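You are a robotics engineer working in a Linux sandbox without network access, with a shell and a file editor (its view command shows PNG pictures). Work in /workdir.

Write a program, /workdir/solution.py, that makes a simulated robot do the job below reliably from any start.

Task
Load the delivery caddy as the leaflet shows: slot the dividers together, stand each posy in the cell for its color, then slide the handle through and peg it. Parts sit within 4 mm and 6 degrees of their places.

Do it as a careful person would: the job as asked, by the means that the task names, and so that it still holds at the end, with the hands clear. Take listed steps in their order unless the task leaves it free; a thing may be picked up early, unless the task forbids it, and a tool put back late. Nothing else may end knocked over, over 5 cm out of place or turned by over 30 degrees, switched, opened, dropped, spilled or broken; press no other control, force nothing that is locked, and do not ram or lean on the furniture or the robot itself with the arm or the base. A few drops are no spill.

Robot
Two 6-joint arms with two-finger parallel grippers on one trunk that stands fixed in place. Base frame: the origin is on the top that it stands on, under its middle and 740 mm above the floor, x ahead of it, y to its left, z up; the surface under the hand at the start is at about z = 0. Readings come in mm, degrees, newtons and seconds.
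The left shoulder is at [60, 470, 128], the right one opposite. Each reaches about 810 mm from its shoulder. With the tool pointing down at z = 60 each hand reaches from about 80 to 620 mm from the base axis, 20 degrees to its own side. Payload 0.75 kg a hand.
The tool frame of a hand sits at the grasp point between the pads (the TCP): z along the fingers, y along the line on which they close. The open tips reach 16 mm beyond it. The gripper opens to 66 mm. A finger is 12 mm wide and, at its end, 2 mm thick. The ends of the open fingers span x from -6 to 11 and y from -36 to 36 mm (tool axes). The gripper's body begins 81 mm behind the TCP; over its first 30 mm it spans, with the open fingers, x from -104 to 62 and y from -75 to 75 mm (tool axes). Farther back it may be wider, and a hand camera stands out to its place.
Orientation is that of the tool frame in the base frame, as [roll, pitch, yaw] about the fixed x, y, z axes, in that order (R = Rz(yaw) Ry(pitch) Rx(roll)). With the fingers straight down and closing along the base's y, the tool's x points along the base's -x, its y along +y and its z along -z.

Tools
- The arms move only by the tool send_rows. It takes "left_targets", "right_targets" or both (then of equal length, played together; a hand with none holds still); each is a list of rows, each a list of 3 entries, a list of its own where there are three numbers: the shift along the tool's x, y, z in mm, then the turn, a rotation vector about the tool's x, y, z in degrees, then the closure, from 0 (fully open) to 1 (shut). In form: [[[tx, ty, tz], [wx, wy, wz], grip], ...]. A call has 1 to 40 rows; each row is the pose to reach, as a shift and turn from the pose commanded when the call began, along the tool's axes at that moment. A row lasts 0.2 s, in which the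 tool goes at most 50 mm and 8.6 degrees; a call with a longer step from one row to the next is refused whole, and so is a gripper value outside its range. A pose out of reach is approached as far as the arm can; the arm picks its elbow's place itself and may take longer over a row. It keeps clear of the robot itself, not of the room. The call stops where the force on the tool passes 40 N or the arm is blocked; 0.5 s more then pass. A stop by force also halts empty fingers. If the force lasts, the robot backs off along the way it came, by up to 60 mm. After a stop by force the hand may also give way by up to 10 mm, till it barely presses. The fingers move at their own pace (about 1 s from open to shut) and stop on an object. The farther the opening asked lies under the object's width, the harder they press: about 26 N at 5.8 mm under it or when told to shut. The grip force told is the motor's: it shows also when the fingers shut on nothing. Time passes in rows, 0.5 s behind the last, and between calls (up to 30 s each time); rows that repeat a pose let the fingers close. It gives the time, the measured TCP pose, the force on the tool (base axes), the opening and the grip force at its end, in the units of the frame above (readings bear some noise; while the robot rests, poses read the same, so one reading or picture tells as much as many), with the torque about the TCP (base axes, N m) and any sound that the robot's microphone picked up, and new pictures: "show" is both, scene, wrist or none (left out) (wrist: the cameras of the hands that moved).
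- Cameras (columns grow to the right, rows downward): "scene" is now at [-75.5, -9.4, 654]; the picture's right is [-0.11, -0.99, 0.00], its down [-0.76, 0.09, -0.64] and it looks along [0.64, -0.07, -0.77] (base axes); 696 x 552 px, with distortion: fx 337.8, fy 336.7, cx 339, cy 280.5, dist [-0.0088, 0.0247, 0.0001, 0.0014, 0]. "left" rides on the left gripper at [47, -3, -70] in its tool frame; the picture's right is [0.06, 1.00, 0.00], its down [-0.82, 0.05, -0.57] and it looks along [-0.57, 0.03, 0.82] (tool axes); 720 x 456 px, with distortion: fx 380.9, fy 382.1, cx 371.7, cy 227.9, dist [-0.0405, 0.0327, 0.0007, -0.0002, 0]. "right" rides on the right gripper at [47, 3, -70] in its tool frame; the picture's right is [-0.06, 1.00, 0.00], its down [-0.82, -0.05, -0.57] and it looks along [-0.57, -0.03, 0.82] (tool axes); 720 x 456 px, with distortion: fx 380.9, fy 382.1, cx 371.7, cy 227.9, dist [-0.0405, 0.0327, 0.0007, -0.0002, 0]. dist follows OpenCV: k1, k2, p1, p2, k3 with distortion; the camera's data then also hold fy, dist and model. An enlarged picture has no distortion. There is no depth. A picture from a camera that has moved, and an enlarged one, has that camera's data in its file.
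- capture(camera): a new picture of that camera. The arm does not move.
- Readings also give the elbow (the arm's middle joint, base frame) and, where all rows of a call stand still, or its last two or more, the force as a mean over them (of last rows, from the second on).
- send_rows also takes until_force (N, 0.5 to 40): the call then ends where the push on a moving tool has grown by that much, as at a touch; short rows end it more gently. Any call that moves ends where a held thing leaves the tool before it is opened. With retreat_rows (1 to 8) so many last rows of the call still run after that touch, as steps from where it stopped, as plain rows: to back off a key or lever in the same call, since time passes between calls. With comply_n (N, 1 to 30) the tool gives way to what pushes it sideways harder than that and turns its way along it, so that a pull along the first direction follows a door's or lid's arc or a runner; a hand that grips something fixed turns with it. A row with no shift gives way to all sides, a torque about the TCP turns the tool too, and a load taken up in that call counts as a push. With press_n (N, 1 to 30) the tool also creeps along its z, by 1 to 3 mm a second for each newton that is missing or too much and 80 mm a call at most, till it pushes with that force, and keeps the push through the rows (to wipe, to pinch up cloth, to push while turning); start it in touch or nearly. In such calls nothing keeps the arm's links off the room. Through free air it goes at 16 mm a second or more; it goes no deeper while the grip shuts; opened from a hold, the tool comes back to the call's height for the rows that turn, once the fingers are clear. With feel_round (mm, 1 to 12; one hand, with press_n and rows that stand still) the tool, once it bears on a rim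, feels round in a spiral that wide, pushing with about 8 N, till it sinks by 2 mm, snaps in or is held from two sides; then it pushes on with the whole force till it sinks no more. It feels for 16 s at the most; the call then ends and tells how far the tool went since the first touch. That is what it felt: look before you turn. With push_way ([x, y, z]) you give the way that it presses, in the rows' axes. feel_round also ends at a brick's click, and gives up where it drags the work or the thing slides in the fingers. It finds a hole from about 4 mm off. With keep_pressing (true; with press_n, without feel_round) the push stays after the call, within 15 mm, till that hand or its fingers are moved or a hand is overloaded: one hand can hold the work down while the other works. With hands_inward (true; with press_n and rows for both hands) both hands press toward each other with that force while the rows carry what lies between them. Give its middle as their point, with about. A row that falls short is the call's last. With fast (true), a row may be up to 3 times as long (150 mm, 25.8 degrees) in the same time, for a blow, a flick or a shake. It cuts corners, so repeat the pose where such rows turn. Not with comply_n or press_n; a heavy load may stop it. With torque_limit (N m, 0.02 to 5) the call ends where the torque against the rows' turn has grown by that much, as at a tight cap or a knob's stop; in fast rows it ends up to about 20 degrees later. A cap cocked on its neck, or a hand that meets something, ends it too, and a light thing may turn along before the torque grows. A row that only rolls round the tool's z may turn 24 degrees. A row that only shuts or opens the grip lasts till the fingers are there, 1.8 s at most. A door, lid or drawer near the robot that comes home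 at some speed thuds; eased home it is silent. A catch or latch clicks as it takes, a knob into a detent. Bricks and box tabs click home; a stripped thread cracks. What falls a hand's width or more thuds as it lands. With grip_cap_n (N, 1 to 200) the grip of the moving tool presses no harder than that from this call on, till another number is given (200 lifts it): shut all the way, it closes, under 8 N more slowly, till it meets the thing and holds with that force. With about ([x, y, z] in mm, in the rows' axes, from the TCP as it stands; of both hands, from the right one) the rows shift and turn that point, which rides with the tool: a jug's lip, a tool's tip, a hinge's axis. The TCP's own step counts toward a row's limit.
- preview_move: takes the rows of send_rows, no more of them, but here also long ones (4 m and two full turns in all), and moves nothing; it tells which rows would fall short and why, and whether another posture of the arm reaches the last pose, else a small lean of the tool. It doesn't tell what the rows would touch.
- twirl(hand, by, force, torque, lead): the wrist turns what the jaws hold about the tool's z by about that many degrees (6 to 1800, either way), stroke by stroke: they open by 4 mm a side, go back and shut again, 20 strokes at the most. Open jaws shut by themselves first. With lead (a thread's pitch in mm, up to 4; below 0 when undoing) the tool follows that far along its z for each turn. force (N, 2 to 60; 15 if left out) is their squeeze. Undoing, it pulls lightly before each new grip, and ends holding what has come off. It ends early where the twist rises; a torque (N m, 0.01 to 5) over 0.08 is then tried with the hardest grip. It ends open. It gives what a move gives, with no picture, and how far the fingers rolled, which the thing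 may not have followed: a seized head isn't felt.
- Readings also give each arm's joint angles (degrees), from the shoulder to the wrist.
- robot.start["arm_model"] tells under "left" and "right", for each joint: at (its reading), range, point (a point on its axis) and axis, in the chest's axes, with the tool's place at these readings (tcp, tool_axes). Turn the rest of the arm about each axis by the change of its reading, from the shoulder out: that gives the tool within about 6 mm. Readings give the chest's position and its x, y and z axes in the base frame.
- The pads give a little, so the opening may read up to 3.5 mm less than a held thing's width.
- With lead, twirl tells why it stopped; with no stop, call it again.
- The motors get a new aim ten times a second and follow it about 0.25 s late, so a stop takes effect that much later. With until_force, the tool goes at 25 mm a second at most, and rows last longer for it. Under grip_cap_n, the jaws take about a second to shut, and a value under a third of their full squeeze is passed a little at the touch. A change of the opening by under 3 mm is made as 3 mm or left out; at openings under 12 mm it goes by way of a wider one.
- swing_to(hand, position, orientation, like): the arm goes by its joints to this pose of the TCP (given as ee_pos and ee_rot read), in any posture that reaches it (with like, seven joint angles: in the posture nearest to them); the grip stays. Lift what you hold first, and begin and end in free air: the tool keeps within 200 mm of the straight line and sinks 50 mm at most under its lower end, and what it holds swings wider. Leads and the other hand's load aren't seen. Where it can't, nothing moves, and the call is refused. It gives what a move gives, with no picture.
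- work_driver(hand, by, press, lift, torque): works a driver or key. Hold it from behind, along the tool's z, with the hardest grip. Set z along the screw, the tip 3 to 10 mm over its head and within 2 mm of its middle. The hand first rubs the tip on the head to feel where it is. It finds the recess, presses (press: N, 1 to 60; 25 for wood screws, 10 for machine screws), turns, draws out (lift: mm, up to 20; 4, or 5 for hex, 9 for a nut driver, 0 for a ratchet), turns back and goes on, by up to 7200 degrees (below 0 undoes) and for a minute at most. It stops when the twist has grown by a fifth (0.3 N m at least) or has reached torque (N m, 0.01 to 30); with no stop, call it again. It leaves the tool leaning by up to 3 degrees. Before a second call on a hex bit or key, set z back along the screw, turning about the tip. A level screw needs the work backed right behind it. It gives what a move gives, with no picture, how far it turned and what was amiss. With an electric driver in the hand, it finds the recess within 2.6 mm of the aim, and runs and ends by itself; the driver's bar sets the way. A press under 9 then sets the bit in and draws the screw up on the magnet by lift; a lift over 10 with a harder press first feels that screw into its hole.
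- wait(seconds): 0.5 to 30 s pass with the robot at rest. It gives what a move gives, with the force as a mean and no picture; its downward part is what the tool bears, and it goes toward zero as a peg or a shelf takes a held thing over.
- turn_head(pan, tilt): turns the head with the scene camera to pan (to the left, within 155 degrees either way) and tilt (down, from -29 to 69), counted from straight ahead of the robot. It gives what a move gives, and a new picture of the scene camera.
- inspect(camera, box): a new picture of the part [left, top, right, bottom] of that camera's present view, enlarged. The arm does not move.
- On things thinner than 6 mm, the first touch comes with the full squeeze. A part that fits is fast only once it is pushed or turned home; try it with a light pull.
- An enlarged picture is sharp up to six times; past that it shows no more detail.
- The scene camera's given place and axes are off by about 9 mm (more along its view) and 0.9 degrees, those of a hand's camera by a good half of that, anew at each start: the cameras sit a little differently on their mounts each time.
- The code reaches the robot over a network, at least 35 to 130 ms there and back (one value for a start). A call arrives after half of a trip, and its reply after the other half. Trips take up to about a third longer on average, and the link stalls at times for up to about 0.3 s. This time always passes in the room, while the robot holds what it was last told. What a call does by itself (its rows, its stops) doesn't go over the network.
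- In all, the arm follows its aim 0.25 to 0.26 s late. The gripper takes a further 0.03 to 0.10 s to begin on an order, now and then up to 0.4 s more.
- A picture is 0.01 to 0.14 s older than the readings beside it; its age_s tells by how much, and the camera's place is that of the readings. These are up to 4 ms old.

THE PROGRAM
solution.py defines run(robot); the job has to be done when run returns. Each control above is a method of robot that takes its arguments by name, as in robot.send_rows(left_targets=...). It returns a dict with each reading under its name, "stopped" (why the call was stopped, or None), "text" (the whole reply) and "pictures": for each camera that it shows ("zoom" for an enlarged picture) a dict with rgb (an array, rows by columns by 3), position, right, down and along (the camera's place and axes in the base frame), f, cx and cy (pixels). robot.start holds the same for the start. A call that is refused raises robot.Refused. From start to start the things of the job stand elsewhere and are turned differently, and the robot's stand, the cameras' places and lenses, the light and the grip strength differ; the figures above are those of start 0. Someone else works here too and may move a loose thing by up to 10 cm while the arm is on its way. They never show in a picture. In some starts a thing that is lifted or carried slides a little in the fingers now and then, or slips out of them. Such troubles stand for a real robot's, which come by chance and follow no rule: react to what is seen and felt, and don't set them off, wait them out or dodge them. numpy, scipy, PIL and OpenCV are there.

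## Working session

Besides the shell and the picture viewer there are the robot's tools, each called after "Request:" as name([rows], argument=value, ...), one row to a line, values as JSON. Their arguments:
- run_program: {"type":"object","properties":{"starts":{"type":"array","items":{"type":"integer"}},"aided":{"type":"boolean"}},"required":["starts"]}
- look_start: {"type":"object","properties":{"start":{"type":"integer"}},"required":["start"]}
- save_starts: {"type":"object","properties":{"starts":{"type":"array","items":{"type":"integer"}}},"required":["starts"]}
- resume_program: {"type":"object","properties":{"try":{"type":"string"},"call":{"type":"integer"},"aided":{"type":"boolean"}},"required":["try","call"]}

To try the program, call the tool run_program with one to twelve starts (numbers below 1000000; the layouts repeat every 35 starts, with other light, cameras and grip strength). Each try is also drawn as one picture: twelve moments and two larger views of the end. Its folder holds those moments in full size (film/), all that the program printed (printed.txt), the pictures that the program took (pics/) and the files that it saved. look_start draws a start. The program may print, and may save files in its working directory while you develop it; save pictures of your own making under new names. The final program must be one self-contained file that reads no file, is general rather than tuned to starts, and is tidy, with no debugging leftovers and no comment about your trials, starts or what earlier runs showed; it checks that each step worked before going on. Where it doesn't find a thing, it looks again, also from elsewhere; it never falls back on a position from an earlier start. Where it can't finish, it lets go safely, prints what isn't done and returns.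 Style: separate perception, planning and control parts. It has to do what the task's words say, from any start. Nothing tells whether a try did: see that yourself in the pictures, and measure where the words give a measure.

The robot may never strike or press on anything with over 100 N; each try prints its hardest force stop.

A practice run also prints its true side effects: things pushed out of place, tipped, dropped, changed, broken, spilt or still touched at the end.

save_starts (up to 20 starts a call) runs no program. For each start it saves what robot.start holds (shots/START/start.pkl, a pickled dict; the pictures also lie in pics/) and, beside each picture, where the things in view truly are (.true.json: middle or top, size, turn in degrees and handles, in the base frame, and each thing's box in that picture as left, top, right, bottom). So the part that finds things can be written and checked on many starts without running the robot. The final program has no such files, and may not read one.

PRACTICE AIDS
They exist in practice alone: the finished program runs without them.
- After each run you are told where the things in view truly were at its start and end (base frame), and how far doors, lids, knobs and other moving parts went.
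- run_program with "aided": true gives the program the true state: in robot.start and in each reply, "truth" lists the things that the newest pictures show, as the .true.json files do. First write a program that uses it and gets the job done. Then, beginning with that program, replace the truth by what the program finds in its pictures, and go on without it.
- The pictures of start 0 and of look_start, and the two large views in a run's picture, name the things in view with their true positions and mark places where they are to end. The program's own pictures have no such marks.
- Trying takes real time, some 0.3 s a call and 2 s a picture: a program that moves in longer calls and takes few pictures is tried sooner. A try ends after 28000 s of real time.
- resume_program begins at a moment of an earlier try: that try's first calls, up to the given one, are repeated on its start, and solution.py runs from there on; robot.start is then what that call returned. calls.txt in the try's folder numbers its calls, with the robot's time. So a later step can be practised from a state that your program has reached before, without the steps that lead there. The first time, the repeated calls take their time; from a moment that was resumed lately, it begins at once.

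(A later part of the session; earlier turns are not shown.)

```bash
cd /workdir && cat dev/src/h_control.py; cat dev/build.py dev/dbg.py dev/trace.py dev/inj4.py
```

```text
# ======================================================================================
# Control
# ======================================================================================
class Stopped(Setback):
    """The robot ended a call early."""


class Arm:
    """Drives one arm along joint paths, allowing for the friction and the sag of its joints."""

    ROW_SHIFT, ROW_TURN, ROWS = 49.0, 8.5, 40
    BEARING = 20.0              # a force, in newtons, that is more than the joints' friction

    def __init__(self, rig, hand):
        self.rig, self.hand = rig, hand
        self.command = self.read_pose()
        self.model = ArmModel(hand, inv(self.command) @ told_pose(rig.robot.start["pictures"][hand]))
        self.closure = 0.0
        self.load = np.zeros(6)         # lasting part of the command's offset, per joint
        self.wander = np.zeros(6)       # passing part
        self.held, self.hold = None, None   # the thing in the fingers and its pose in the tool's frame
        self.standoff = 0.0             # how far the hand backs away from that thing
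        self.stops = []                 # joint readings at which the arm did not get on
        self.in_step = False            # whether self.command is known to be the robot's own

    def read_pose(self):
        pose = shift(self.rig.readings[self.hand + "_ee_pos"])
        pose[:3, :3] = Rotation.from_euler("xyz", self.rig.readings[self.hand + "_ee_rot"], degrees=True).as_matrix()
        return pose

    @property
    def q(self):
        coarse = np.delete(self.rig.readings[self.hand + "_joint angles"], 2)
        fine = self.model.solve(self.read_pose())
        return 0.7 * fine + 0.3 * coarse if np.all(np.abs(fine - coarse) < 1) else coarse

    @property
    def pose(self):
        return self.model.tool(self.q)

    @property
    def opening(self):
        return self.rig.readings[self.hand + "_opening"]

    def parts(self):
        return self.model.parts(self.q, self.opening)

    def send(self, commands, **options):
        """Plays commanded poses as rows, dividing steps that are too long for one."""
        poses = []
        for before, after in zip([self.command] + list(commands), commands):
            step = twist_of(inv(before) @ after)
            n = int(max(norm(step[:3]) / self.ROW_SHIFT, norm(step[3:]) / self.ROW_TURN)) + 1
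            poses += list(between(before, after, np.arange(1, n + 1) / n))
        for first in range(0, len(poses), self.ROWS):
            part = np.array(poses[first:first + self.ROWS])
            rows = [[t[:3].tolist(), t[3:].tolist(), self.closure] for t in twist_of(inv(self.command) @ part).round(4)]
            reply = self.rig.call("send_rows", **{self.hand + "_targets": rows}, **options)
            self.command = part[-1]
            stopped = reply["stopped"] or ("out of reach" if "out of reach" in reply["text"] else None)
            if stopped:
                self.rig.call("wait", seconds=0.6)      # fingers that have lost their thing take that long to shut
                self.command, self.in_step = self.model.chain(self.q + self.model.friction(self.q)[0])[2], False
            if self.held and self.opening < 1.2:
                thing, self.held = self.held, None
                thing.pose = None
                raise Stopped(f"the {thing} slipped out of the {self.hand} hand")
            if stopped:
                self.stops.append(self.q)
                raise Stopped(f"the {self.hand} arm stopped: {stopped}")

    def resynchronise(self):
        """Gives the arm an absolute command where it is; only in free air."""
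        self.command = self.model.chain(self.q + self.model.friction(self.q)[0])[2]
        self.rig.call("swing_to", hand=self.hand, position=self.command[:3, 3].tolist(),
                      orientation=Rotation.from_matrix(self.command[:3, :3]).as_euler("xyz", degrees=True).tolist(),
                      like=list(self.rig.readings[self.hand + "_joint angles"]))
        self.in_step = True

    def follow(self, path, rest=0, learn=True):
        """Moves through joint readings, one a row. Each joint is commanded at the edge of its
        friction band on the side that it goes to; what is left over at the end is learnt."""
        start, path = self.q, np.atleast_2d(path)
        if np.isnan(path).any():
            raise Setback(f"a pose is out of the {self.hand} arm's reach")
        way = np.clip(np.diff(np.vstack([start, path]), axis=0) / 0.04, -1, 1)
        middle, half = self.model.friction(path)
        wander = np.outer(0.88 ** np.arange(1, len(path) + 1), self.wander)
        commands = list(self.model.chain(path + middle + way * half + self.load + wander)[2])
        self.wander = wander[-1]
        self.send(commands + commands[-1:] * rest)
        if learn:
            short = np.clip(path[-1] - self.q, -1.5, 1.5)
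            self.wander = self.wander + 0.7 * short
            self.load = np.clip(self.load + 0.08 * short, -0.6, 0.6)

    def travel(self, legs):
        """Goes along the legs of a route, easing into and out of each; slowly where the arm is stretched out."""
        rows = []
        for leg in legs:
            tools = self.model.tool(leg)
            steps = twist_of(inv(tools[:-1]) @ tools[1:])
            pace = np.maximum(norm(steps[:, :3], axis=1) / 38, norm(steps[:, 3:], axis=1) / 7.5) * (1.3 if self.held else 1)
            pace *= np.interp(leg[1:, 2], (35, 50), (2.5, 1))
            done = np.r_[0, np.cumsum(pace + 1e-9)]
            speed = np.convolve(np.ones(int(done[-1]) + 1), (0.25, 0.4, 0.25, 0.08, 0.02))
            rows += list(np.array([np.interp(np.cumsum(speed) / speed.sum() * done[-1], done, q) for q in leg.T]).T)
        self.follow(rows)

    def glide(self, pose, step=12.0, spin=5.0, rest=0, learn=True):
        """Moves the tool straight to the pose; slowly near the shoulder, where the arm is stiff."""
        gap = twist_of(inv(self.pose) @ pose)
        step = min(step, max(2.5, (norm(pose[:2, 3] - self.model.shoulder[:2]) / 85) ** 2))
        n = int(max(norm(gap[:3]) / step, norm(gap[3:]) / spin)) + 1
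        self.follow(self.model.joints(between(self.pose, pose, np.arange(1, n + 1) / n)), rest, learn)

    def settle(self, pose, tolerance, points, tries):
        """Corrects till the points of the tool's frame are within the tolerance of where the pose
        has them, or till the hand bears on something."""
        for _ in range(tries):
            off = np.abs(apply(self.pose, points) - apply(pose, points)).max()
            if off <= tolerance and norm(turn_of(inv(self.pose) @ pose)) < 1.2:
                return
            self.glide(pose)
            if norm(self.rig.readings[self.hand + "_wrist_force"]) > self.BEARING:
                return

    def wiggle(self, pose, way, radius):
        """Circles round the pose, across the way, so that what the hand pushes can find its opening."""
        across = np.linalg.svd([way])[2][1:]
        angles, radii = np.arange(17) * np.pi / 4, radius * np.interp(np.arange(17), (0, 5, 14, 16), (0.4, 1, 1, 0))
        offsets = radii[:, None] * np.c_[np.cos(angles), np.sin(angles)] @ across
        self.follow(self.model.joints(np.array([shift(offset) @ pose for offset in offsets])), learn=False)

    def rest(self):
        self.send([self.command])

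    def open_on_the_way(self, opening):
        self.closure = float(np.clip(1 - opening / FULL_OPENING, 0, 1))

    def set_opening(self, opening, **options):
        self.open_on_the_way(opening)
        self.send([self.command] * 2, **options)


class Rig:
    """The robot: its latest readings, its arms and its cameras."""

    def __init__(self, robot):
        self.robot, self.readings = robot, robot.start
        self.arms = {hand: Arm(self, hand) for hand in HANDS}
        self.scene_mount = np.eye(4)
        self.lenses = {name: View(p, told_pose(p)) for name, p in robot.start["pictures"].items()}

    def call(self, name, **arguments):
        try:
            reply = getattr(self.robot, name)(**arguments)
        except self.robot.Refused as refusal:
            raise Setback(f"the robot refused: {refusal}") from refusal
        if "left_ee_pos" in reply:
            self.readings = reply
            for arm in self.arms.values():
                if arm.held:
                    arm.held.pose = arm.pose @ arm.hold
        return reply

    def held(self):
        return [arm.held for arm in self.arms.values() if arm.held]

    def other(self, arm):
        return next(a for a in self.arms.values() if a is not arm)

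    def place_view(self, camera, view):
        """Gives the view its true pose and marks what the robot hides in it."""
        if camera == "scene":
            view.pose = view.told @ self.scene_mount
        else:
            model = self.arms[camera].model
            view.pose = model.tool(model.joints_of_picture(view.told)) @ model.camera
        return view

    def fixtures(self):
        return [Thing("pole", np.eye(4), shape=CAMERA_POLE)] + [arm.model.foot() for arm in self.arms.values()]

    def mask_robot(self, view):
        parts = self.fixtures()
        for arm in self.arms.values():
            for part in arm.parts():
                near = norm(part.position - view.eye) < 120
                if part.kind == "finger" and arm.held and not near:
                    view.fingers.append(part)
                elif part.kind != "hand" or not near:
                    parts.append(part)
        for part in parts:
            distance = max(norm(part.position - view.eye), 60)
            for piece in part.shape.pieces:
                view.cover(apply(part.pose, piece), (1.5 if distance < 150 else 3) * view.focal[0] / distance, view.blind)
        return view

    def lens(self, camera, q=None):
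        """A view that tells where the camera sees things now, or would with its arm at these joints."""
        lens, arm = self.lenses[camera], self.arms.get(camera)
        lens.pose = arm.model.tool(arm.q if q is None else q) @ arm.model.camera if arm else lens.told @ self.scene_mount
        return lens

    def look(self, camera, points=None, border=12.0):
        """A picture from the camera; with points, enlarged to them and a border (mm) round them."""
        lens = self.lens(camera)
        picture = None
        if points is not None and lens.depth(points).min() > 20:
            pixels, rim = lens.project(points), border * lens.focal[0] / lens.depth(points).mean()
            low, high = np.clip(pixels.min(0) - rim, 0, lens.size), np.clip(pixels.max(0) + rim, 0, lens.size)
            part = max(((high - low) / lens.size).max(), 1 / 6 if camera == "scene" else 1 / 3)
            if part < 0.85:
                low = np.clip((low + high - part * lens.size) / 2, 0, (1 - part) * lens.size)
                box = np.rint(np.r_[low, low + part * lens.size]).astype(int).tolist()
                picture = self.call("inspect", camera=camera, box=box)["pictures"]["zoom"]
        if picture is None:
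            picture = self.call("capture", camera=camera)["pictures"][camera]
        return self.mask_robot(self.place_view(camera, View(picture, None)))

    def panorama(self, columns=3, rows=2):
        """One sharp view of the whole working area, joined from enlarged pictures."""
        lens = self.lens("scene")
        area = lens.project([(x, y, z) for x, reach, z in ((-40, 380, 0), (130, 600, 0), (700, 600, 200)) for y in (reach, -reach)])
        low, high = np.clip(area.min(0), 0, lens.size), np.clip(area.max(0), 0, lens.size)
        tile = lens.size * ((high - low) / (columns, rows) / lens.size).max() * 1.06
        corners = itertools.product(np.linspace(low[0], high[0] - tile[0], columns), np.linspace(low[1], high[1] - tile[1], rows))
        pictures = [self.call("inspect", camera="scene", box=np.rint(np.r_[c, c + tile]).astype(int).tolist())["pictures"]["zoom"]
                    for c in corners]
        f = 900.0
        cx, cy = (lens.centre - low - 4) * f / lens.focal
        size = ((high - low - 8) * f / lens.focal).astype(int)
        rgb = np.zeros((*size[::-1], 3), np.uint8)
        for p in pictures:
            k = f / p["f"]
            warp = np.array([[k, 0, cx - 0.5 - k * (p["cx"] - 0.5)], [0, k, cy - 0.5 - k * (p["cy"] - 0.5)]])
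            part = cv2.warpAffine(np.asarray(p["rgb"]), warp, size, flags=cv2.INTER_CUBIC, borderMode=cv2.BORDER_REPLICATE)
            inside = cv2.warpAffine(np.ones(np.shape(p["rgb"])[:2], np.uint8), warp, size, flags=cv2.INTER_NEAREST) > 0
            shared = inside & rgb.any(2)
            gain = (rgb[shared].sum(0) + 1.0) / (part[shared].sum(0) + 1.0)
            rgb[inside] = np.clip(part[inside] * gain + 0.5, 0, 255)
        return self.mask_robot(self.place_view("scene", View({**pictures[0], "rgb": rgb, "f": f, "cx": cx, "cy": cy}, None)))

    def aim_head(self, pan, tilt):
        picture = self.call("turn_head", pan=pan, tilt=tilt)["pictures"]["scene"]
        self.lenses["scene"] = View(picture, told_pose(picture))
import glob,sys
src=''.join(open(f).read() for f in sorted(glob.glob('/workdir/dev/src/*.py')))
open('/workdir/dev/sol.py','w').write(src)
extra=''.join('\n\n'+open(f).read() for f in sys.argv[1:])
open('/workdir/solution.py','w').write(src+extra)
import sys,pickle,time,traceback
np.set_printoptions(precision=2,suppress=True,linewidth=200)
_n=[0]
def overlay(views,shape,pose,others=(),tag=''):
    ims=[]
    for v in views:
        im=cv2.convertScaleAbs(v.rgb,alpha=min(2.5,115/v.rgb[v.blind==0].mean()) if (v.blind==0).any() else 1)[...,::-1].copy(); o=Outline(v,shape,pose,pose,others)
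        im[cv2.morphologyEx(v.blind,cv2.MORPH_GRADIENT,np.ones((2,2)))>0]=(255,0,255)
        for p in np.rint(o.pixels).astype(int): im[p[1]:p[1]+2,p[0]:p[0]+2]=(0,255,0)
        ims.append(im)
    H=max(i.shape[0] for i in ims)
    _n[0]+=1; cv2.imwrite(f'o{_n[0]:03d}_{tag}.jpg',np.hstack([np.pad(i,((0,H-i.shape[0]),(0,0),(0,0))) for i in ims])); return _n[0]
KIND={'delivery caddy':'caddy','handle bar':'bar','handle peg':'peg','table posy':'posy','long divider':'long divider','short divider':'short divider'}
def truth_pose(t):
    k=KIND[t['name']]; yaw=t['yaw']; c=t['centre']
    if k=='caddy' and yaw>0: yaw-=180
    if k=='peg': return flat_pose(c[0],c[1],yaw+90,8)@turn(Y*-90)@shift(0,0,3)
    return flat_pose(c[0],c[1],yaw,{'bar':9,'long divider':6,'short divider':6}.get(k,0))
def jmove(arm,pose):
    q0,q1=arm.q,arm.model.joints(pose); arm.travel([q0+np.outer(np.linspace(0,1,50),q1-q0)])
def say(a,t=''):
    r=a.rig.readings; h=a.hand; print(t,r['time_s'],h,a.pose[:3,3].round(1),'F',r[h+'_wrist_force'],'o',r[h+'_opening'],r[h+'_grasp_force'],r['stopped'] or '',r.get('sound',''))
def save_view(v,name,**k):
    pickle.dump(dict(png=cv2.imencode('.png',v.rgb)[1],blind=cv2.imencode('.png',v.blind)[1],pose=v.pose,told=v.told,focal=v.focal,centre=v.centre,dist=v.dist,**k),open(name,'wb'))
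def load_view(name):
    d=pickle.load(open(name,'rb')); T=d['told']
    v=View(dict(rgb=cv2.imdecode(d['png'],-1),position=T[:3,3],right=T[:3,0],down=T[:3,1],along=T[:3,2],f=d['focal'][0],fy=d['focal'][1],cx=d['centre'][0]+.5,cy=d['centre'][1]+.5,dist=d['dist']),d['pose'])
    v.blind=cv2.imdecode(d['blind'],-1); return v,d
def angle_between(a, b):
    return np.degrees(np.arccos(np.clip(unit(a) @ unit(b), -1, 1)))


LOG=[]; TRUTHS=[]
def wrap(cls,name,before=None,after=None):
    f=getattr(cls,name)
    def g(self,*a,**k):
        b=before(self,*a,**k) if before else None
        r=f(self,*a,**k)
        if after: after(self,r,b,*a,**k)
        return r
    setattr(cls,name,g)
TR={'t':None,'calls':0,'pics':0}
def _call(self,r,b,name,**k):
    TR['calls']+=1; TR['pics']+=len(r.get('pictures') or {})
    if r.get('truth'): TR['t']=r['truth']; TRUTHS.append((TR['calls'],r.get('time_s'),r['truth'],[self.readings[h+'_ee_pos'] for h in HANDS]))
    if r.get('stopped') or 'out of reach' in r.get('text',''): print('   TEXT',r['text'][:400].replace('\n',' | '))
    if r.get('stopped') or r.get('sound') or 'sound' in r.get('text','') : print('   !! call',TR['calls'],name,r.get('stopped'),'|',[l for l in r['text'].split('\n') if 'sound' in l or 'heard' in l])
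wrap(Rig,'call',after=_call)
def true_of(thing): return ''
_find=Scene.find
FITS=[]; _locate=locate
def locate(*a,**k): FITS.append(_locate(*a,**k)); return FITS[-1]
def find(self,views,thing,spread,pivot=None,*a,**k):
    t0=time.time(); P=thing.pose
    FITS.clear()
    if not _find(self,views,thing,spread,pivot,*a,**k):
        if k.get('tries')!=[(1,0)]: print('   NOT FOUND',thing,[(round(float(f.quality),2),f.count) for f in FITS],'call',TR['calls'],'o',overlay(views,thing.shape,P,self.others(thing),'lost'),true_of(thing))
        return False
    f=next(f for f in FITS if f.pose is thing.pose)
    if thing.kind=='caddy': TR['cq']=min(TR.get('cq',(1,0)),(round(float(f.quality),2),f.count))
    pv=shift(P[:3,3]) if pivot is None else pivot; d=twist_of(inv(pv)@f.pose@inv(P)@pv)
    if thing.kind!='caddy' or norm(d)>1:
        print(f'   find {thing} q{f.quality:.2f} n{f.count} d',d.round(1),true_of(Thing(thing.kind,f.pose)),'o',overlay(views,thing.shape,f.pose,self.others(thing),thing.kind[:4]))
    return True
Scene.find=find
def _plan(self,r,t0,thing,ways,*a):
    m=r[1]; print(f'  plan {thing} {thing.position.round(0)} {r[0]:.1f}',type(m).__name__,m and m.arm.hand,f'lean {angle_between(m.grip[:3,2],-Z):.0f} at {m.grip[0,3]:.0f}' if isinstance(m,Pick) else '',f'({time.time()-t0:.1f}s) call',TR['calls'])
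wrap(Planner,'next_move',lambda *a:time.time(),_plan)
wrap(Arm,'set_opening',after=lambda s,r,b,o,**k:o==0 and say(s,'   grip'))
def _fb(self,path,*a,**k): return self.q,self.load.copy(),self.wander.copy()
wrap(Arm,'follow',_fb,lambda s,r,b,path,rest=0,learn=True:LOG.append((s.hand,*b,np.array(path),s.q,learn,str(s.held))))
def note(self,r,b,arm,stage,way):
    r=self.rig.readings; h=arm.hand
    print('   stage',twist_of(inv(self.scene.caddy.pose@stage.pose)@arm.held.pose).round(1),'F',r[h+'_wrist_force'],'o',r[h+'_opening'])
wrap(Job,'advance',after=note)
wrap(Arm,'wiggle',lambda s,p,w,r:print('   WIGGLE',s.held,r,'lag',round((p-s.pose)[:3,3]@w,1),'call',TR['calls']))
wrap(Job,'place',lambda s,st:print('==',st.name,'t',s.rig.readings['time_s'],'real',round(time.time()-TR['t0']),'call',TR['calls']))
wrap(Job,'recover',lambda s,thoroughly:print('   RECOVER',thoroughly,'call',TR['calls']))
wrap(Scene,'check_seat',after=lambda s,r,b,v,t,st:print('   seat',st.name,r,(inv(st.seat)@t.seat)[:3,3].round(1),'mid',(apply(inv(st.seat)@t.seat,(t.shape.low+t.shape.high)/2)-(t.shape.low+t.shape.high)/2).round(1),'tilt',round(angle_between(t.seat[:3,2],Z),1)))
wrap(Calibration,'add',after=lambda s,r,b,*a:len(s.sightings)==7 and print('calib',s.model.errors.round(1),norm(s.misfits(),axis=1).round(1)))
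def _upd(s,r,b,searches):
    for view in [x.view for x in searches]: TR['u']=TR.get('u',0)+1; TR['u']<40 and save_view(view,'pano.pkl' if TR['u']==1 else f"view{TR['u']}.pkl",truth=TR['t'])
    print('   update',TR['u'],'lost',[str(t) for t in s.kit if t.pose is None],'moved',[(str(t),t.position.round(0).tolist()) for t,p in zip(s.kit,b) if TR['u']>1 and t.pose is not None and (p is None or norm(p[:3,3]-t.position)>6)])
wrap(Scene,'seek',lambda s,*a,**k:[t.pose for t in s.kit],_upd)
def _state(s,*a):
    d=dict(kit=[(t.pose,t.seat,t.carrier and s.scene.kit.index(t.carrier)) for t in s.scene.kit],placed={k:s.scene.kit.index(t) for k,t in s.placed.items()},mount=s.rig.scene_mount,
      arms=[dict(errors=a.model.errors,cam=a.model.nominal_camera,held=a.held and s.scene.kit.index(a.held),**{k:getattr(a,k) for k in 'command closure load wander hold in_step'.split()}) for a in s.arms])
    STATES[TR['calls']]=d; pickle.dump((STATES,s.scene.clutter.field.astype(np.float16)),open('states.pkl','wb'))
STATES={}
_init=Job.__init__
def init(s,robot): _init(s,robot); TR['job']=s
Job.__init__=init
wrap(Planner,'next_move',lambda *a:TR.get('live') and _state(TR['job']))
wrap(Job,'recover',lambda s,thoroughly:_state(s))
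def restore(job,folder,call):
    S,field=pickle.load(open(f'/workdir/runs/{folder}/states.pkl','rb')); d=S[call]; sc=job.scene
    for t,(p,s,c) in zip(sc.kit,d['kit']): t.pose,t.seat,t.carrier=p,s,None if c is None else sc.kit[c]
    job.placed={k:sc.kit[i] for k,i in d['placed'].items()}; job.rig.scene_mount=d['mount']; sc.clutter.field=field.astype(float); sc.surveyed=True
    for a,e in zip(job.arms,d['arms']):
        e=dict(e); a.model.nominal_camera=e.pop('cam'); a.model.set_errors(e.pop('errors')); h=e.pop('held'); a.held=None if h is None else sc.kit[h]; a.__dict__.update(e)
_run=run
def run(robot):
    out=sys.stdout; sys.stdout=open('out.txt','w',buffering=1); TR['t0']=time.time(); TR['live']=1
    try: _run(robot)
    except Exception: traceback.print_exc(file=sys.stdout)
    pickle.dump(LOG,open('log.pkl','wb')); pickle.dump(TRUTHS,open('truths.pkl','wb')); print('done',TR['calls'],TR['pics'],round(time.time()-TR['t0']),TR.get('cq'))
    sys.stdout=out; L=open('out.txt').read().split('\n'); print(sum('Setback:' in l for l in L),'setbacks;',L[-3][:100],L[-2])
def truth_things(tr):
    cols=iter(FRONT_ROW+BACK_ROW)
    T=[Thing(KIND[t['name']],truth_pose(t),next(cols) if t['name']=='table posy' else None) for t in tr]
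    return T+[Thing('rack',T[1].pose@shift(0,-36,-6))]
INJ={}
_run4=run
def run(robot):
    c=next(t for t in robot.start['truth'] if t['name']=='delivery caddy')['centre']
    INJ.update({319:dict(at=[250,85],lose=0),322:dict(at=[190,70],lose=1),376:dict(at=[275,100],lose=1)}.get(round(c[0]),dict(at=[],lose=0)))
    _run4(robot)
_adv4=Job.advance
def adv4(s,arm,stage,way):
    x=stage.pose[0,3]
    if arm.held.kind=='bar' and INJ['at'] and abs(x)<INJ['at'][0]:
        at=INJ['at'].pop(0); arm.glide(s.aim(arm,stage._replace(pose=shift((np.sign(x)*at-x)*X)@stage.pose)),step=8,learn=False)
        t,arm.held=arm.held,None; t.pose=None; arm.set_opening(35); print('   INJECT let go at',at); INJ['now']=1
        raise Stopped('injected slip')
    return _adv4(s,arm,stage,way)
Job.advance=adv4
_cb4=Scene.check_balance
def cb4(s):
    if INJ.pop('now',0) and INJ['lose']: s.forget(s.bar); raise Astray('injected loss')
    _cb4(s)
Scene.check_balance=cb4
def _thr(s,*a):
    p=s.threaded_bar(); tr=[np.round(t['centre']).tolist() for t in TR['t'] if t['name']=='handle bar']
    print('   THREADED',None if p is None else (p[:3,3].round(1),p[:3,0].round(3)),'true',tr)
wrap(Scene,'check_balance',after=_thr); wrap(Scene,'seek_in_posts',after=_thr)
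```

```bash
cd /workdir && for d in runs/*; do f=$(ls $d/out.txt $d/printed.txt 2>/dev/null); n=$(wc -l < $d/calls.txt 2>/dev/null); s=$(grep -h "Setback.*slipped out" $f 2>/dev/null | sed 's/Setback: the //; s/ slipped out of the//; s/ hand.//' | tr '\n' ';'); e=$(grep -h -c "caddy is loaded" $f | sort | tail -1); [ -n "$s" ] && echo "$(basename $d) calls $n ok=$e $s"; done; echo; for d in runs/*; do n=$(wc -l < $d/calls.txt 2>/dev/null); [ "${n:-0}" -gt 250 ] && echo $d; done | wc -l; cat dev/mock.py; cat dev/inj2.py dev/inj3.py; cat dev/ed.py
```

```text
023_start272 calls 354 ok=0 long divider left;
023_start276 calls 452 ok=0 short divider left;
023_start280 calls 459 ok=0 short divider left;
023_start283 calls 351 ok=0 long divider left;
023_start291 calls 509 ok=0 short divider left;
023_start302 calls 364 ok=0 long divider left;
024_start306 calls 660 ok=1 short divider left;peg left;
024_start311 calls 427 ok=0 short divider left;short divider left;
024_start318 calls 685 ok=1 short divider left;short divider left;peg left;
024_start325 calls 583 ok=1 short divider left;peg right;
024_start332 calls 602 ok=1 short divider left;peg right;
024_start337 calls 649 ok=1 short divider left;peg left;
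025_start340 calls 467 ok=0 short divider left;
025_start343 calls 630 ok=1 short divider left;pink posy right;bar right;
025_start347 calls 416 ok=0 short divider left;
025_start351 calls 606 ok=1 short divider left;purple posy right;bar left;
025_start356 calls 1085 ok=0 short divider left;
025_start362 calls 642 ok=1 long divider left;white posy right;bar left;
026_start311 calls 758 ok=0 short divider left;purple posy right;
026_start340 calls 637 ok=1 short divider left;purple posy right;bar left;
026_start343 calls 640 ok=1 short divider left;yellow posy left;bar right;
026_start347 calls 613 ok=1 short divider left;purple posy right;bar left;
026_start356 calls 247 ok=0 short divider left;
029_start425 calls 652 ok=0 bar left;
031_start2018 calls 595 ok=1 long divider left;
038_start2025 calls 561 ok=1 bar right;
038_start2030 calls 757 ok=0 bar right;
039_start2025 calls 699 ok=0 bar left;
041_start2036 calls 571 ok=1 bar right;
042_start2049 calls 305 ok=0 long divider left;

176
"""perception-free mock: tests planning and logic"""
from data import *
import solution as S
class Mock:
    Refused=RuntimeError
    def __init__(s,n,seed=0,trouble=0):
        st=pickle.load(open(f'/workdir/shots/{n}/start.pkl','rb')); s.start=st; s.r={k:v for k,v in st.items() if k!='pictures'}; s.r['text']=''
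        (_,s.v,T),=shots([n]); s.v.pose=camera_from_caddy(s.v,T[0],[6,6,12,1,1,1]).pose; s.T=T; s.rng=np.random.default_rng(seed); s.trouble=trouble
        s.cmd={}; s.rows=0; s.log=[]; s.true={}; s.grip={}
    def setq(s,h):
        a=s.job.rig.arms[h]; qc=a.model.solve(s.cmd[h]); assert not np.isnan(qc).any(),'unreachable'
        m,hf=a.model.friction(qc); q=np.clip(np.delete(s.r[h+'_joint angles'],2),qc-m-hf,qc-m+hf); P=a.model.chain(q)[2]
        s.r=dict(s.r); s.r[h+'_ee_pos']=P[:3,3]; s.r[h+'_ee_rot']=Rotation.from_matrix(P[:3,:3]).as_euler('xyz',degrees=True); s.r[h+'_joint angles']=np.insert(q,2,0)
        if h in s.grip: s.true[s.grip[h][0]]=P@s.grip[h][1]
        return P
    def swing_to(s,hand,position,orientation,like):
        P=shift(position); P[:3,:3]=Rotation.from_euler('xyz',orientation,degrees=True).as_matrix(); s.cmd[hand]=P; s.setq(hand); s.r['stopped']=None; return s.r
    def turn_head(s,pan,tilt): return dict(s.r,pictures=s.start['pictures'])
    def drop(s,t,near,rest,spread):
        for i in range(2000):
            P=flat_pose(*(near[:2]+s.rng.normal(size=2)*(spread+i*.3)),s.rng.uniform(0,360))@rest
            oth=[Thing(o.kind,p) for o,p in s.true.items() if o is not t]+s.job.rig.fixtures(); c=apply(P,t.shape.balls[:,:3])
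            if clearance(c,t.shape.balls[:,3],oth)>8 and (s.job.scene.clutter.distance(c)-t.shape.balls[:,3]).min()>5: s.true[t]=P; return
    def send_rows(s,left_targets=None,right_targets=None,**k):
        h='left' if left_targets else 'right'; c0=s.cmd[h]; s.r['stopped']=None
        for t,w,g in left_targets or right_targets:
            s.cmd[h]=c0@twist(np.r_[t,w]); P=s.setq(h); s.rows+=1
            if g<1: s.grip.pop(h,None); s.r[h+'_opening']=66*(1-g)
            elif h not in s.grip:
                o0=s.r[h+'_opening']; s.r[h+'_opening']=0; line=apply(P,[(PAD_X,y,z) for y in np.arange(-int(o0/2)-.5,o0/2) for z in (10,15)])
                for th,p in s.true.items():
                    n=(th.shape.distance(apply(inv(p),line))<0).reshape(-1,2).any(1).sum()
                    if n and th.kind in GRIPS: s.grip[h]=(th,inv(P)@p); s.r[h+'_opening']=n-(th.kind=='posy')*2
            elif s.trouble and len(left_targets or right_targets)>8 and s.rng.random()<s.trouble:
                th=s.grip.pop(h)[0]; s.drop(th,P[:3,3],LOOKS[th.kind].rests[-1 if th.kind!='peg' else 0],30); s.r[h+'_opening']=0; s.r['stopped']='left'; s.log.append(f'[drop {th}]'); break
        return s.r
def patch(M):
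    def update(sc,view=None,anew=False):
        if not M.true:
            T=list(M.T)
            for t in sc.kit:
                o=next((o for o in T if str(o)==str(t)),None)
                if o: T.remove(o); M.true[t]=o.pose
        for t,p in M.true.items():
            if t.carrier is None and t not in sc.rig.held(): sc.move(t,p)
    def survey(sc):
        update(sc)
        if not sc.surveyed: sc.clutter.carve(M.v,sc.things); sc.surveyed=True
    def find(sc,views,t,*a,**k):
        if norm(M.true[t][:3,3]-t.position)>15: return False
        sc.move(t,M.true[t]); return True
    Scene.update,Scene.survey,Scene.find=update,survey,find; Scene.glance=lambda *a:None; Scene.caddy_views=lambda *a:[0]
    Rig.look=Rig.panorama=lambda *a,**k:None
    def cal(job,arm):
        ps=job.planner.viewpoints(arm,job.scene.caddy.position+50*Z,(240,400))
        for q in ps[:3]: job.travel(arm,q)
        job.stand_by(arm)
    Job.calibrate=cal
_i=Job.__init__
def init(j,r): _i(j,r); r.job=j
Job.__init__=init
for name,tag in (('pick',lambda t,a,*r:a.hand[0].upper()+(f'{abs(r[0][0,3]):.0f}'+(f'@{(inv(a.rig.robot.job.scene.caddy.pose)@t.pose@r[0])[0,3]:.0f}' if t.position[2]>100 else '') if t.kind=='bar' else '')),('lay',lambda a,p:'_'+(f'[{norm(apply(p,a.held.shape.corners)-apply(a.held.taken_from,a.held.shape.corners),axis=1).max():.0f}mm]' if a.held.kind=='bar' else '')),('hand_over',lambda *a:'h'),('insert',lambda *a:' ')):
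    def mk(f,tag):
        def g(j,*a): j.rig.robot.log.append(tag(*a)); return f(j,*a)
        return g
    setattr(Job,name,mk(getattr(Job,name),tag))
_route=Planner.route
def route(pl,arm,goal):
    t0=time.time()
    try:
        r=_route(pl,arm,goal)
        if time.time()-t0>2: pl.rig.robot.log.append(f'({time.time()-t0:.0f}s)')
        return r
    except Setback:
        ends=np.array([arm.q,goal]); ob=pl.obstacles(but=arm.held)+pl.rig.other(arm).parts(); op=max(arm.opening,66*(1-arm.closure))
        print('ROUTE',arm.held,ends.round(0),arm.model.tool(ends)[:,:3,3].round(0),pl.gaps(arm,ends,op,ob,arm.held).round(0),sep='\n')
        leg=pl.leg(arm,*ends); print(len(leg),np.isnan(leg).any(),pl.gaps(arm,np.nan_to_num(leg),op,ob,arm.held)[::max(1,len(leg)//12)].round(0).T); raise
Planner.route=route
if __name__=='__main__':
    tr=float(sys.argv[1])
    for n in map(int,sys.argv[2:]):
        M=Mock(n%35,n,tr); patch(M); t0=time.time(); S.print=lambda *a:M.log.append('<'+' '.join(map(str,a))[:90]+'>')
        try: S.run(M)
        except Exception: M.log.append(traceback.format_exc()[-700:])
        print(n,''.join(M.log),M.rows,f'{time.time()-t0:.0f}s',flush=True)
import random as _rnd
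_I={'n':0,'at':{_rnd.choice([1,2,3,4]),_rnd.choice(range(5,13)),_rnd.choice([15,16,17])}}
_pick=Job.pick
def pick(self,thing,arm,*a):
    _pick(self,thing,arm,*a); _I['n']+=1
    if _I['n'] in _I['at']:
        print('!! INJECT drop',thing)
        for c in (1-(arm.opening+8)/66,1): self.rig.robot.send_rows(**{arm.hand+'_targets':[[[0,0,0],[0,0,0],c]]*2})
        arm.rest()
Job.pick=pick
import random as _rnd
_I={'done':set(),'mode':_rnd.choice(['rack','rack','table']),'div':_rnd.choice([0,1,2,3]),'posy':_rnd.choice(range(4,12))}
_pick=Job.pick
def _drop(self,arm,c0):
    print('!! INJECT drop',arm.held,_I['mode'])
    for c in (c0,1): self.rig.robot.send_rows(**{arm.hand+'_targets':[[[0,0,0],[0,0,0],c]]*2})
    arm.rest()
def pick(self,thing,arm,*a):
    _pick(self,thing,arm,*a); n=len(self.placed)
    if 'divider' in thing.kind and 'd' not in _I['done'] and n==(3 if _I['mode']=='rack' else _I['div']):
        _I['done'].add('d')
        if _I['mode']=='rack': arm.glide(thing.pose@shift(0,9,0)@turn(12*X)@inv(arm.hold))
        else:
            for spot in self.planner.free_spots(thing):
                P=spot@turn(-90*X)@shift(0,-22,50); o=self.planner.offers(arm,thing,[P,P],inv(arm.hold)[None],np.array([4.]))
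                if np.isfinite(o.prices).any(): self.travel(arm,o.postures[o.prices.argmin(),0]); break
        _drop(self,arm,0.7)
    if thing.kind=='posy' and 'p' not in _I['done'] and n==_I['posy']:
        _I['done'].add('p'); arm.glide(shift(30*Z)@arm.pose); _drop(self,arm,0)
    if thing.kind=='bar' and 'b' not in _I['done']:
        _I['done'].add('b'); _drop(self,arm,0.4)
Job.pick=pick
def sub(f,a,b,c=1):
    f='/workdir/dev/'+(f if '.' in f else 'src/'+f+'.py'); s=open(f).read(); assert a in s,(f,a); open(f,'w').write(s.replace(a,b,c))
def cut(f,a,b,new):
    """replace from the start of a up to the start of b (None: the end)"""
    f='/workdir/dev/'+(f if '.' in f else 'src/'+f+'.py'); s=open(f).read(); i=s.index(a); j=len(s) if b is None else s.index(b,i+1); open(f,'w').write(s[:i]+new+s[j:])
```

```bash
cd /workdir/dev && cp -r src src_v4 && cat data.py | head -30; cat ../runs/042_start2049/pics/164_zoom.json; echo; grep -n -B6 -A14 "slipped" ../runs/031_start2018/out.txt 2>/dev/null | cut -c1-220 | head -50; cat ../runs/031_start2018/printed.txt; grep -n wait ../runs/031_start2018/calls.txt; ls ../runs/026_start356 ../runs/025_start340 | grep -v "^o[0-9]" | tr '\n' ' '
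```

```text
import sys; sys.path.insert(0,'/workdir')
from solution import *
import glob,json,os
def things_of(tr):
    cols=iter(FRONT_ROW+BACK_ROW)
    T=[Thing(KIND[t['name']],truth_pose(t),next(cols) if t['name']=='table posy' else None) for t in tr]
    return T+[Thing('rack',T[1].pose@shift(0,-36,-6))]
from PIL import Image
def pic(f):
    d=json.load(open(f.replace('.png','.json'))); d['rgb']=np.array(Image.open(f).convert('RGB')); return d
def job_at(run,call=None):
    S,field=pickle.load(open(f'/workdir/runs/{run}/states.pkl','rb')); d=S[min(S) if call is None else max(k for k in S if k<=call)]
    class R: start=pickle.load(open(f'/workdir/shots/{int(run.split("start")[1])%35}/start.pkl','rb'))
    job=Job(R); sc=job.scene
    for t,(p,s,c) in zip(sc.kit,d['kit']): t.pose,t.seat,t.carrier=p,s,None if c is None else sc.kit[c]
    job.placed={k:sc.kit[i] for k,i in d['placed'].items()}; job.rig.scene_mount=d['mount']; sc.clutter.field=field.astype(float); sc.surveyed=True
    for a,e in zip(job.arms,d['arms']):
        e=dict(e); a.model.nominal_camera=e.pop('cam'); a.model.set_errors(e.pop('errors')); h=e.pop('held'); a.held=None if h is None else sc.kit[h]; a.__dict__.update(e)
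        r=job.rig.readings; r[a.hand+'_ee_pos']=a.command[:3,3]; r[a.hand+'_ee_rot']=Rotation.from_matrix(a.command[:3,:3]).as_euler('xyz',degrees=True); r[a.hand+'_joint angles']=np.insert(a.model.solve(a.command),2,0)
    return job
def panos(pat='*'):
    for f in sorted(glob.glob(f'/workdir/runs/{pat}/pano.pkl')):
        v,d=load_view(f); n=int(f.split('start')[1].split('/')[0])
        tr=json.load(open(f'/workdir/shots/{n%35}/pics/000_scene.true.json'))['things']
        yield n,v,things_of(tr)
def shots(ns=range(35)):
    for n in ns:
        s=pickle.load(open(f'/workdir/shots/{n}/start.pkl','rb'))
        class R: start=s
        rig=Rig(R); v=rig.mask_robot(rig.place_view('scene',View(s['pictures']['scene'],None)))
{"position": [-81.6, -0.1, 645.9], "right": [-0.0005, -1.0, 0.0], "down": [-0.8281, 0.0004, -0.5606], "along": [0.5606, -0.0003, -0.8281], "f": 959.0, "cx": 893.0, "cy": 470.9, "age_s": 0.036}
Setback: the long divider slipped out of the left hand.
The caddy is loaded.
70:70 146.9 s wait
../runs/025_start340: calls.txt film film.png log.pkl out.txt pano.pkl pics printed.txt solution.py states.pkl truths.pkl view10.pkl view11.pkl view12.pkl view13.pkl view14.pkl view15.pkl view16.pkl view17.pkl view18.pkl view19.pkl view2.pkl view20.pkl view21.pkl view22.pkl view23.pkl view24.pkl view25.pkl view26.pkl view27.pkl view28.pkl view29.pkl view3.pkl view30.pkl view31.pkl view32.pkl view33.pkl view34.pkl view35.pkl view36.pkl view37.pkl view38.pkl view39.pkl view4.pkl view5.pkl view6.pkl view7.pkl view8.pkl view9.pkl  ../runs/026_start356: calls.txt film film.png log.pkl out.txt pano.pkl pics printed.txt solution.py states.pkl truths.pkl view10.pkl view11.pkl view12.pkl view13.pkl view14.pkl view15.pkl view16.pkl view17.pkl view18.pkl view19.pkl view2.pkl view20.pkl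 view21.pkl view22.pkl view3.pkl view4.pkl view5.pkl view6.pkl view7.pkl view8.pkl view9.pkl 
```

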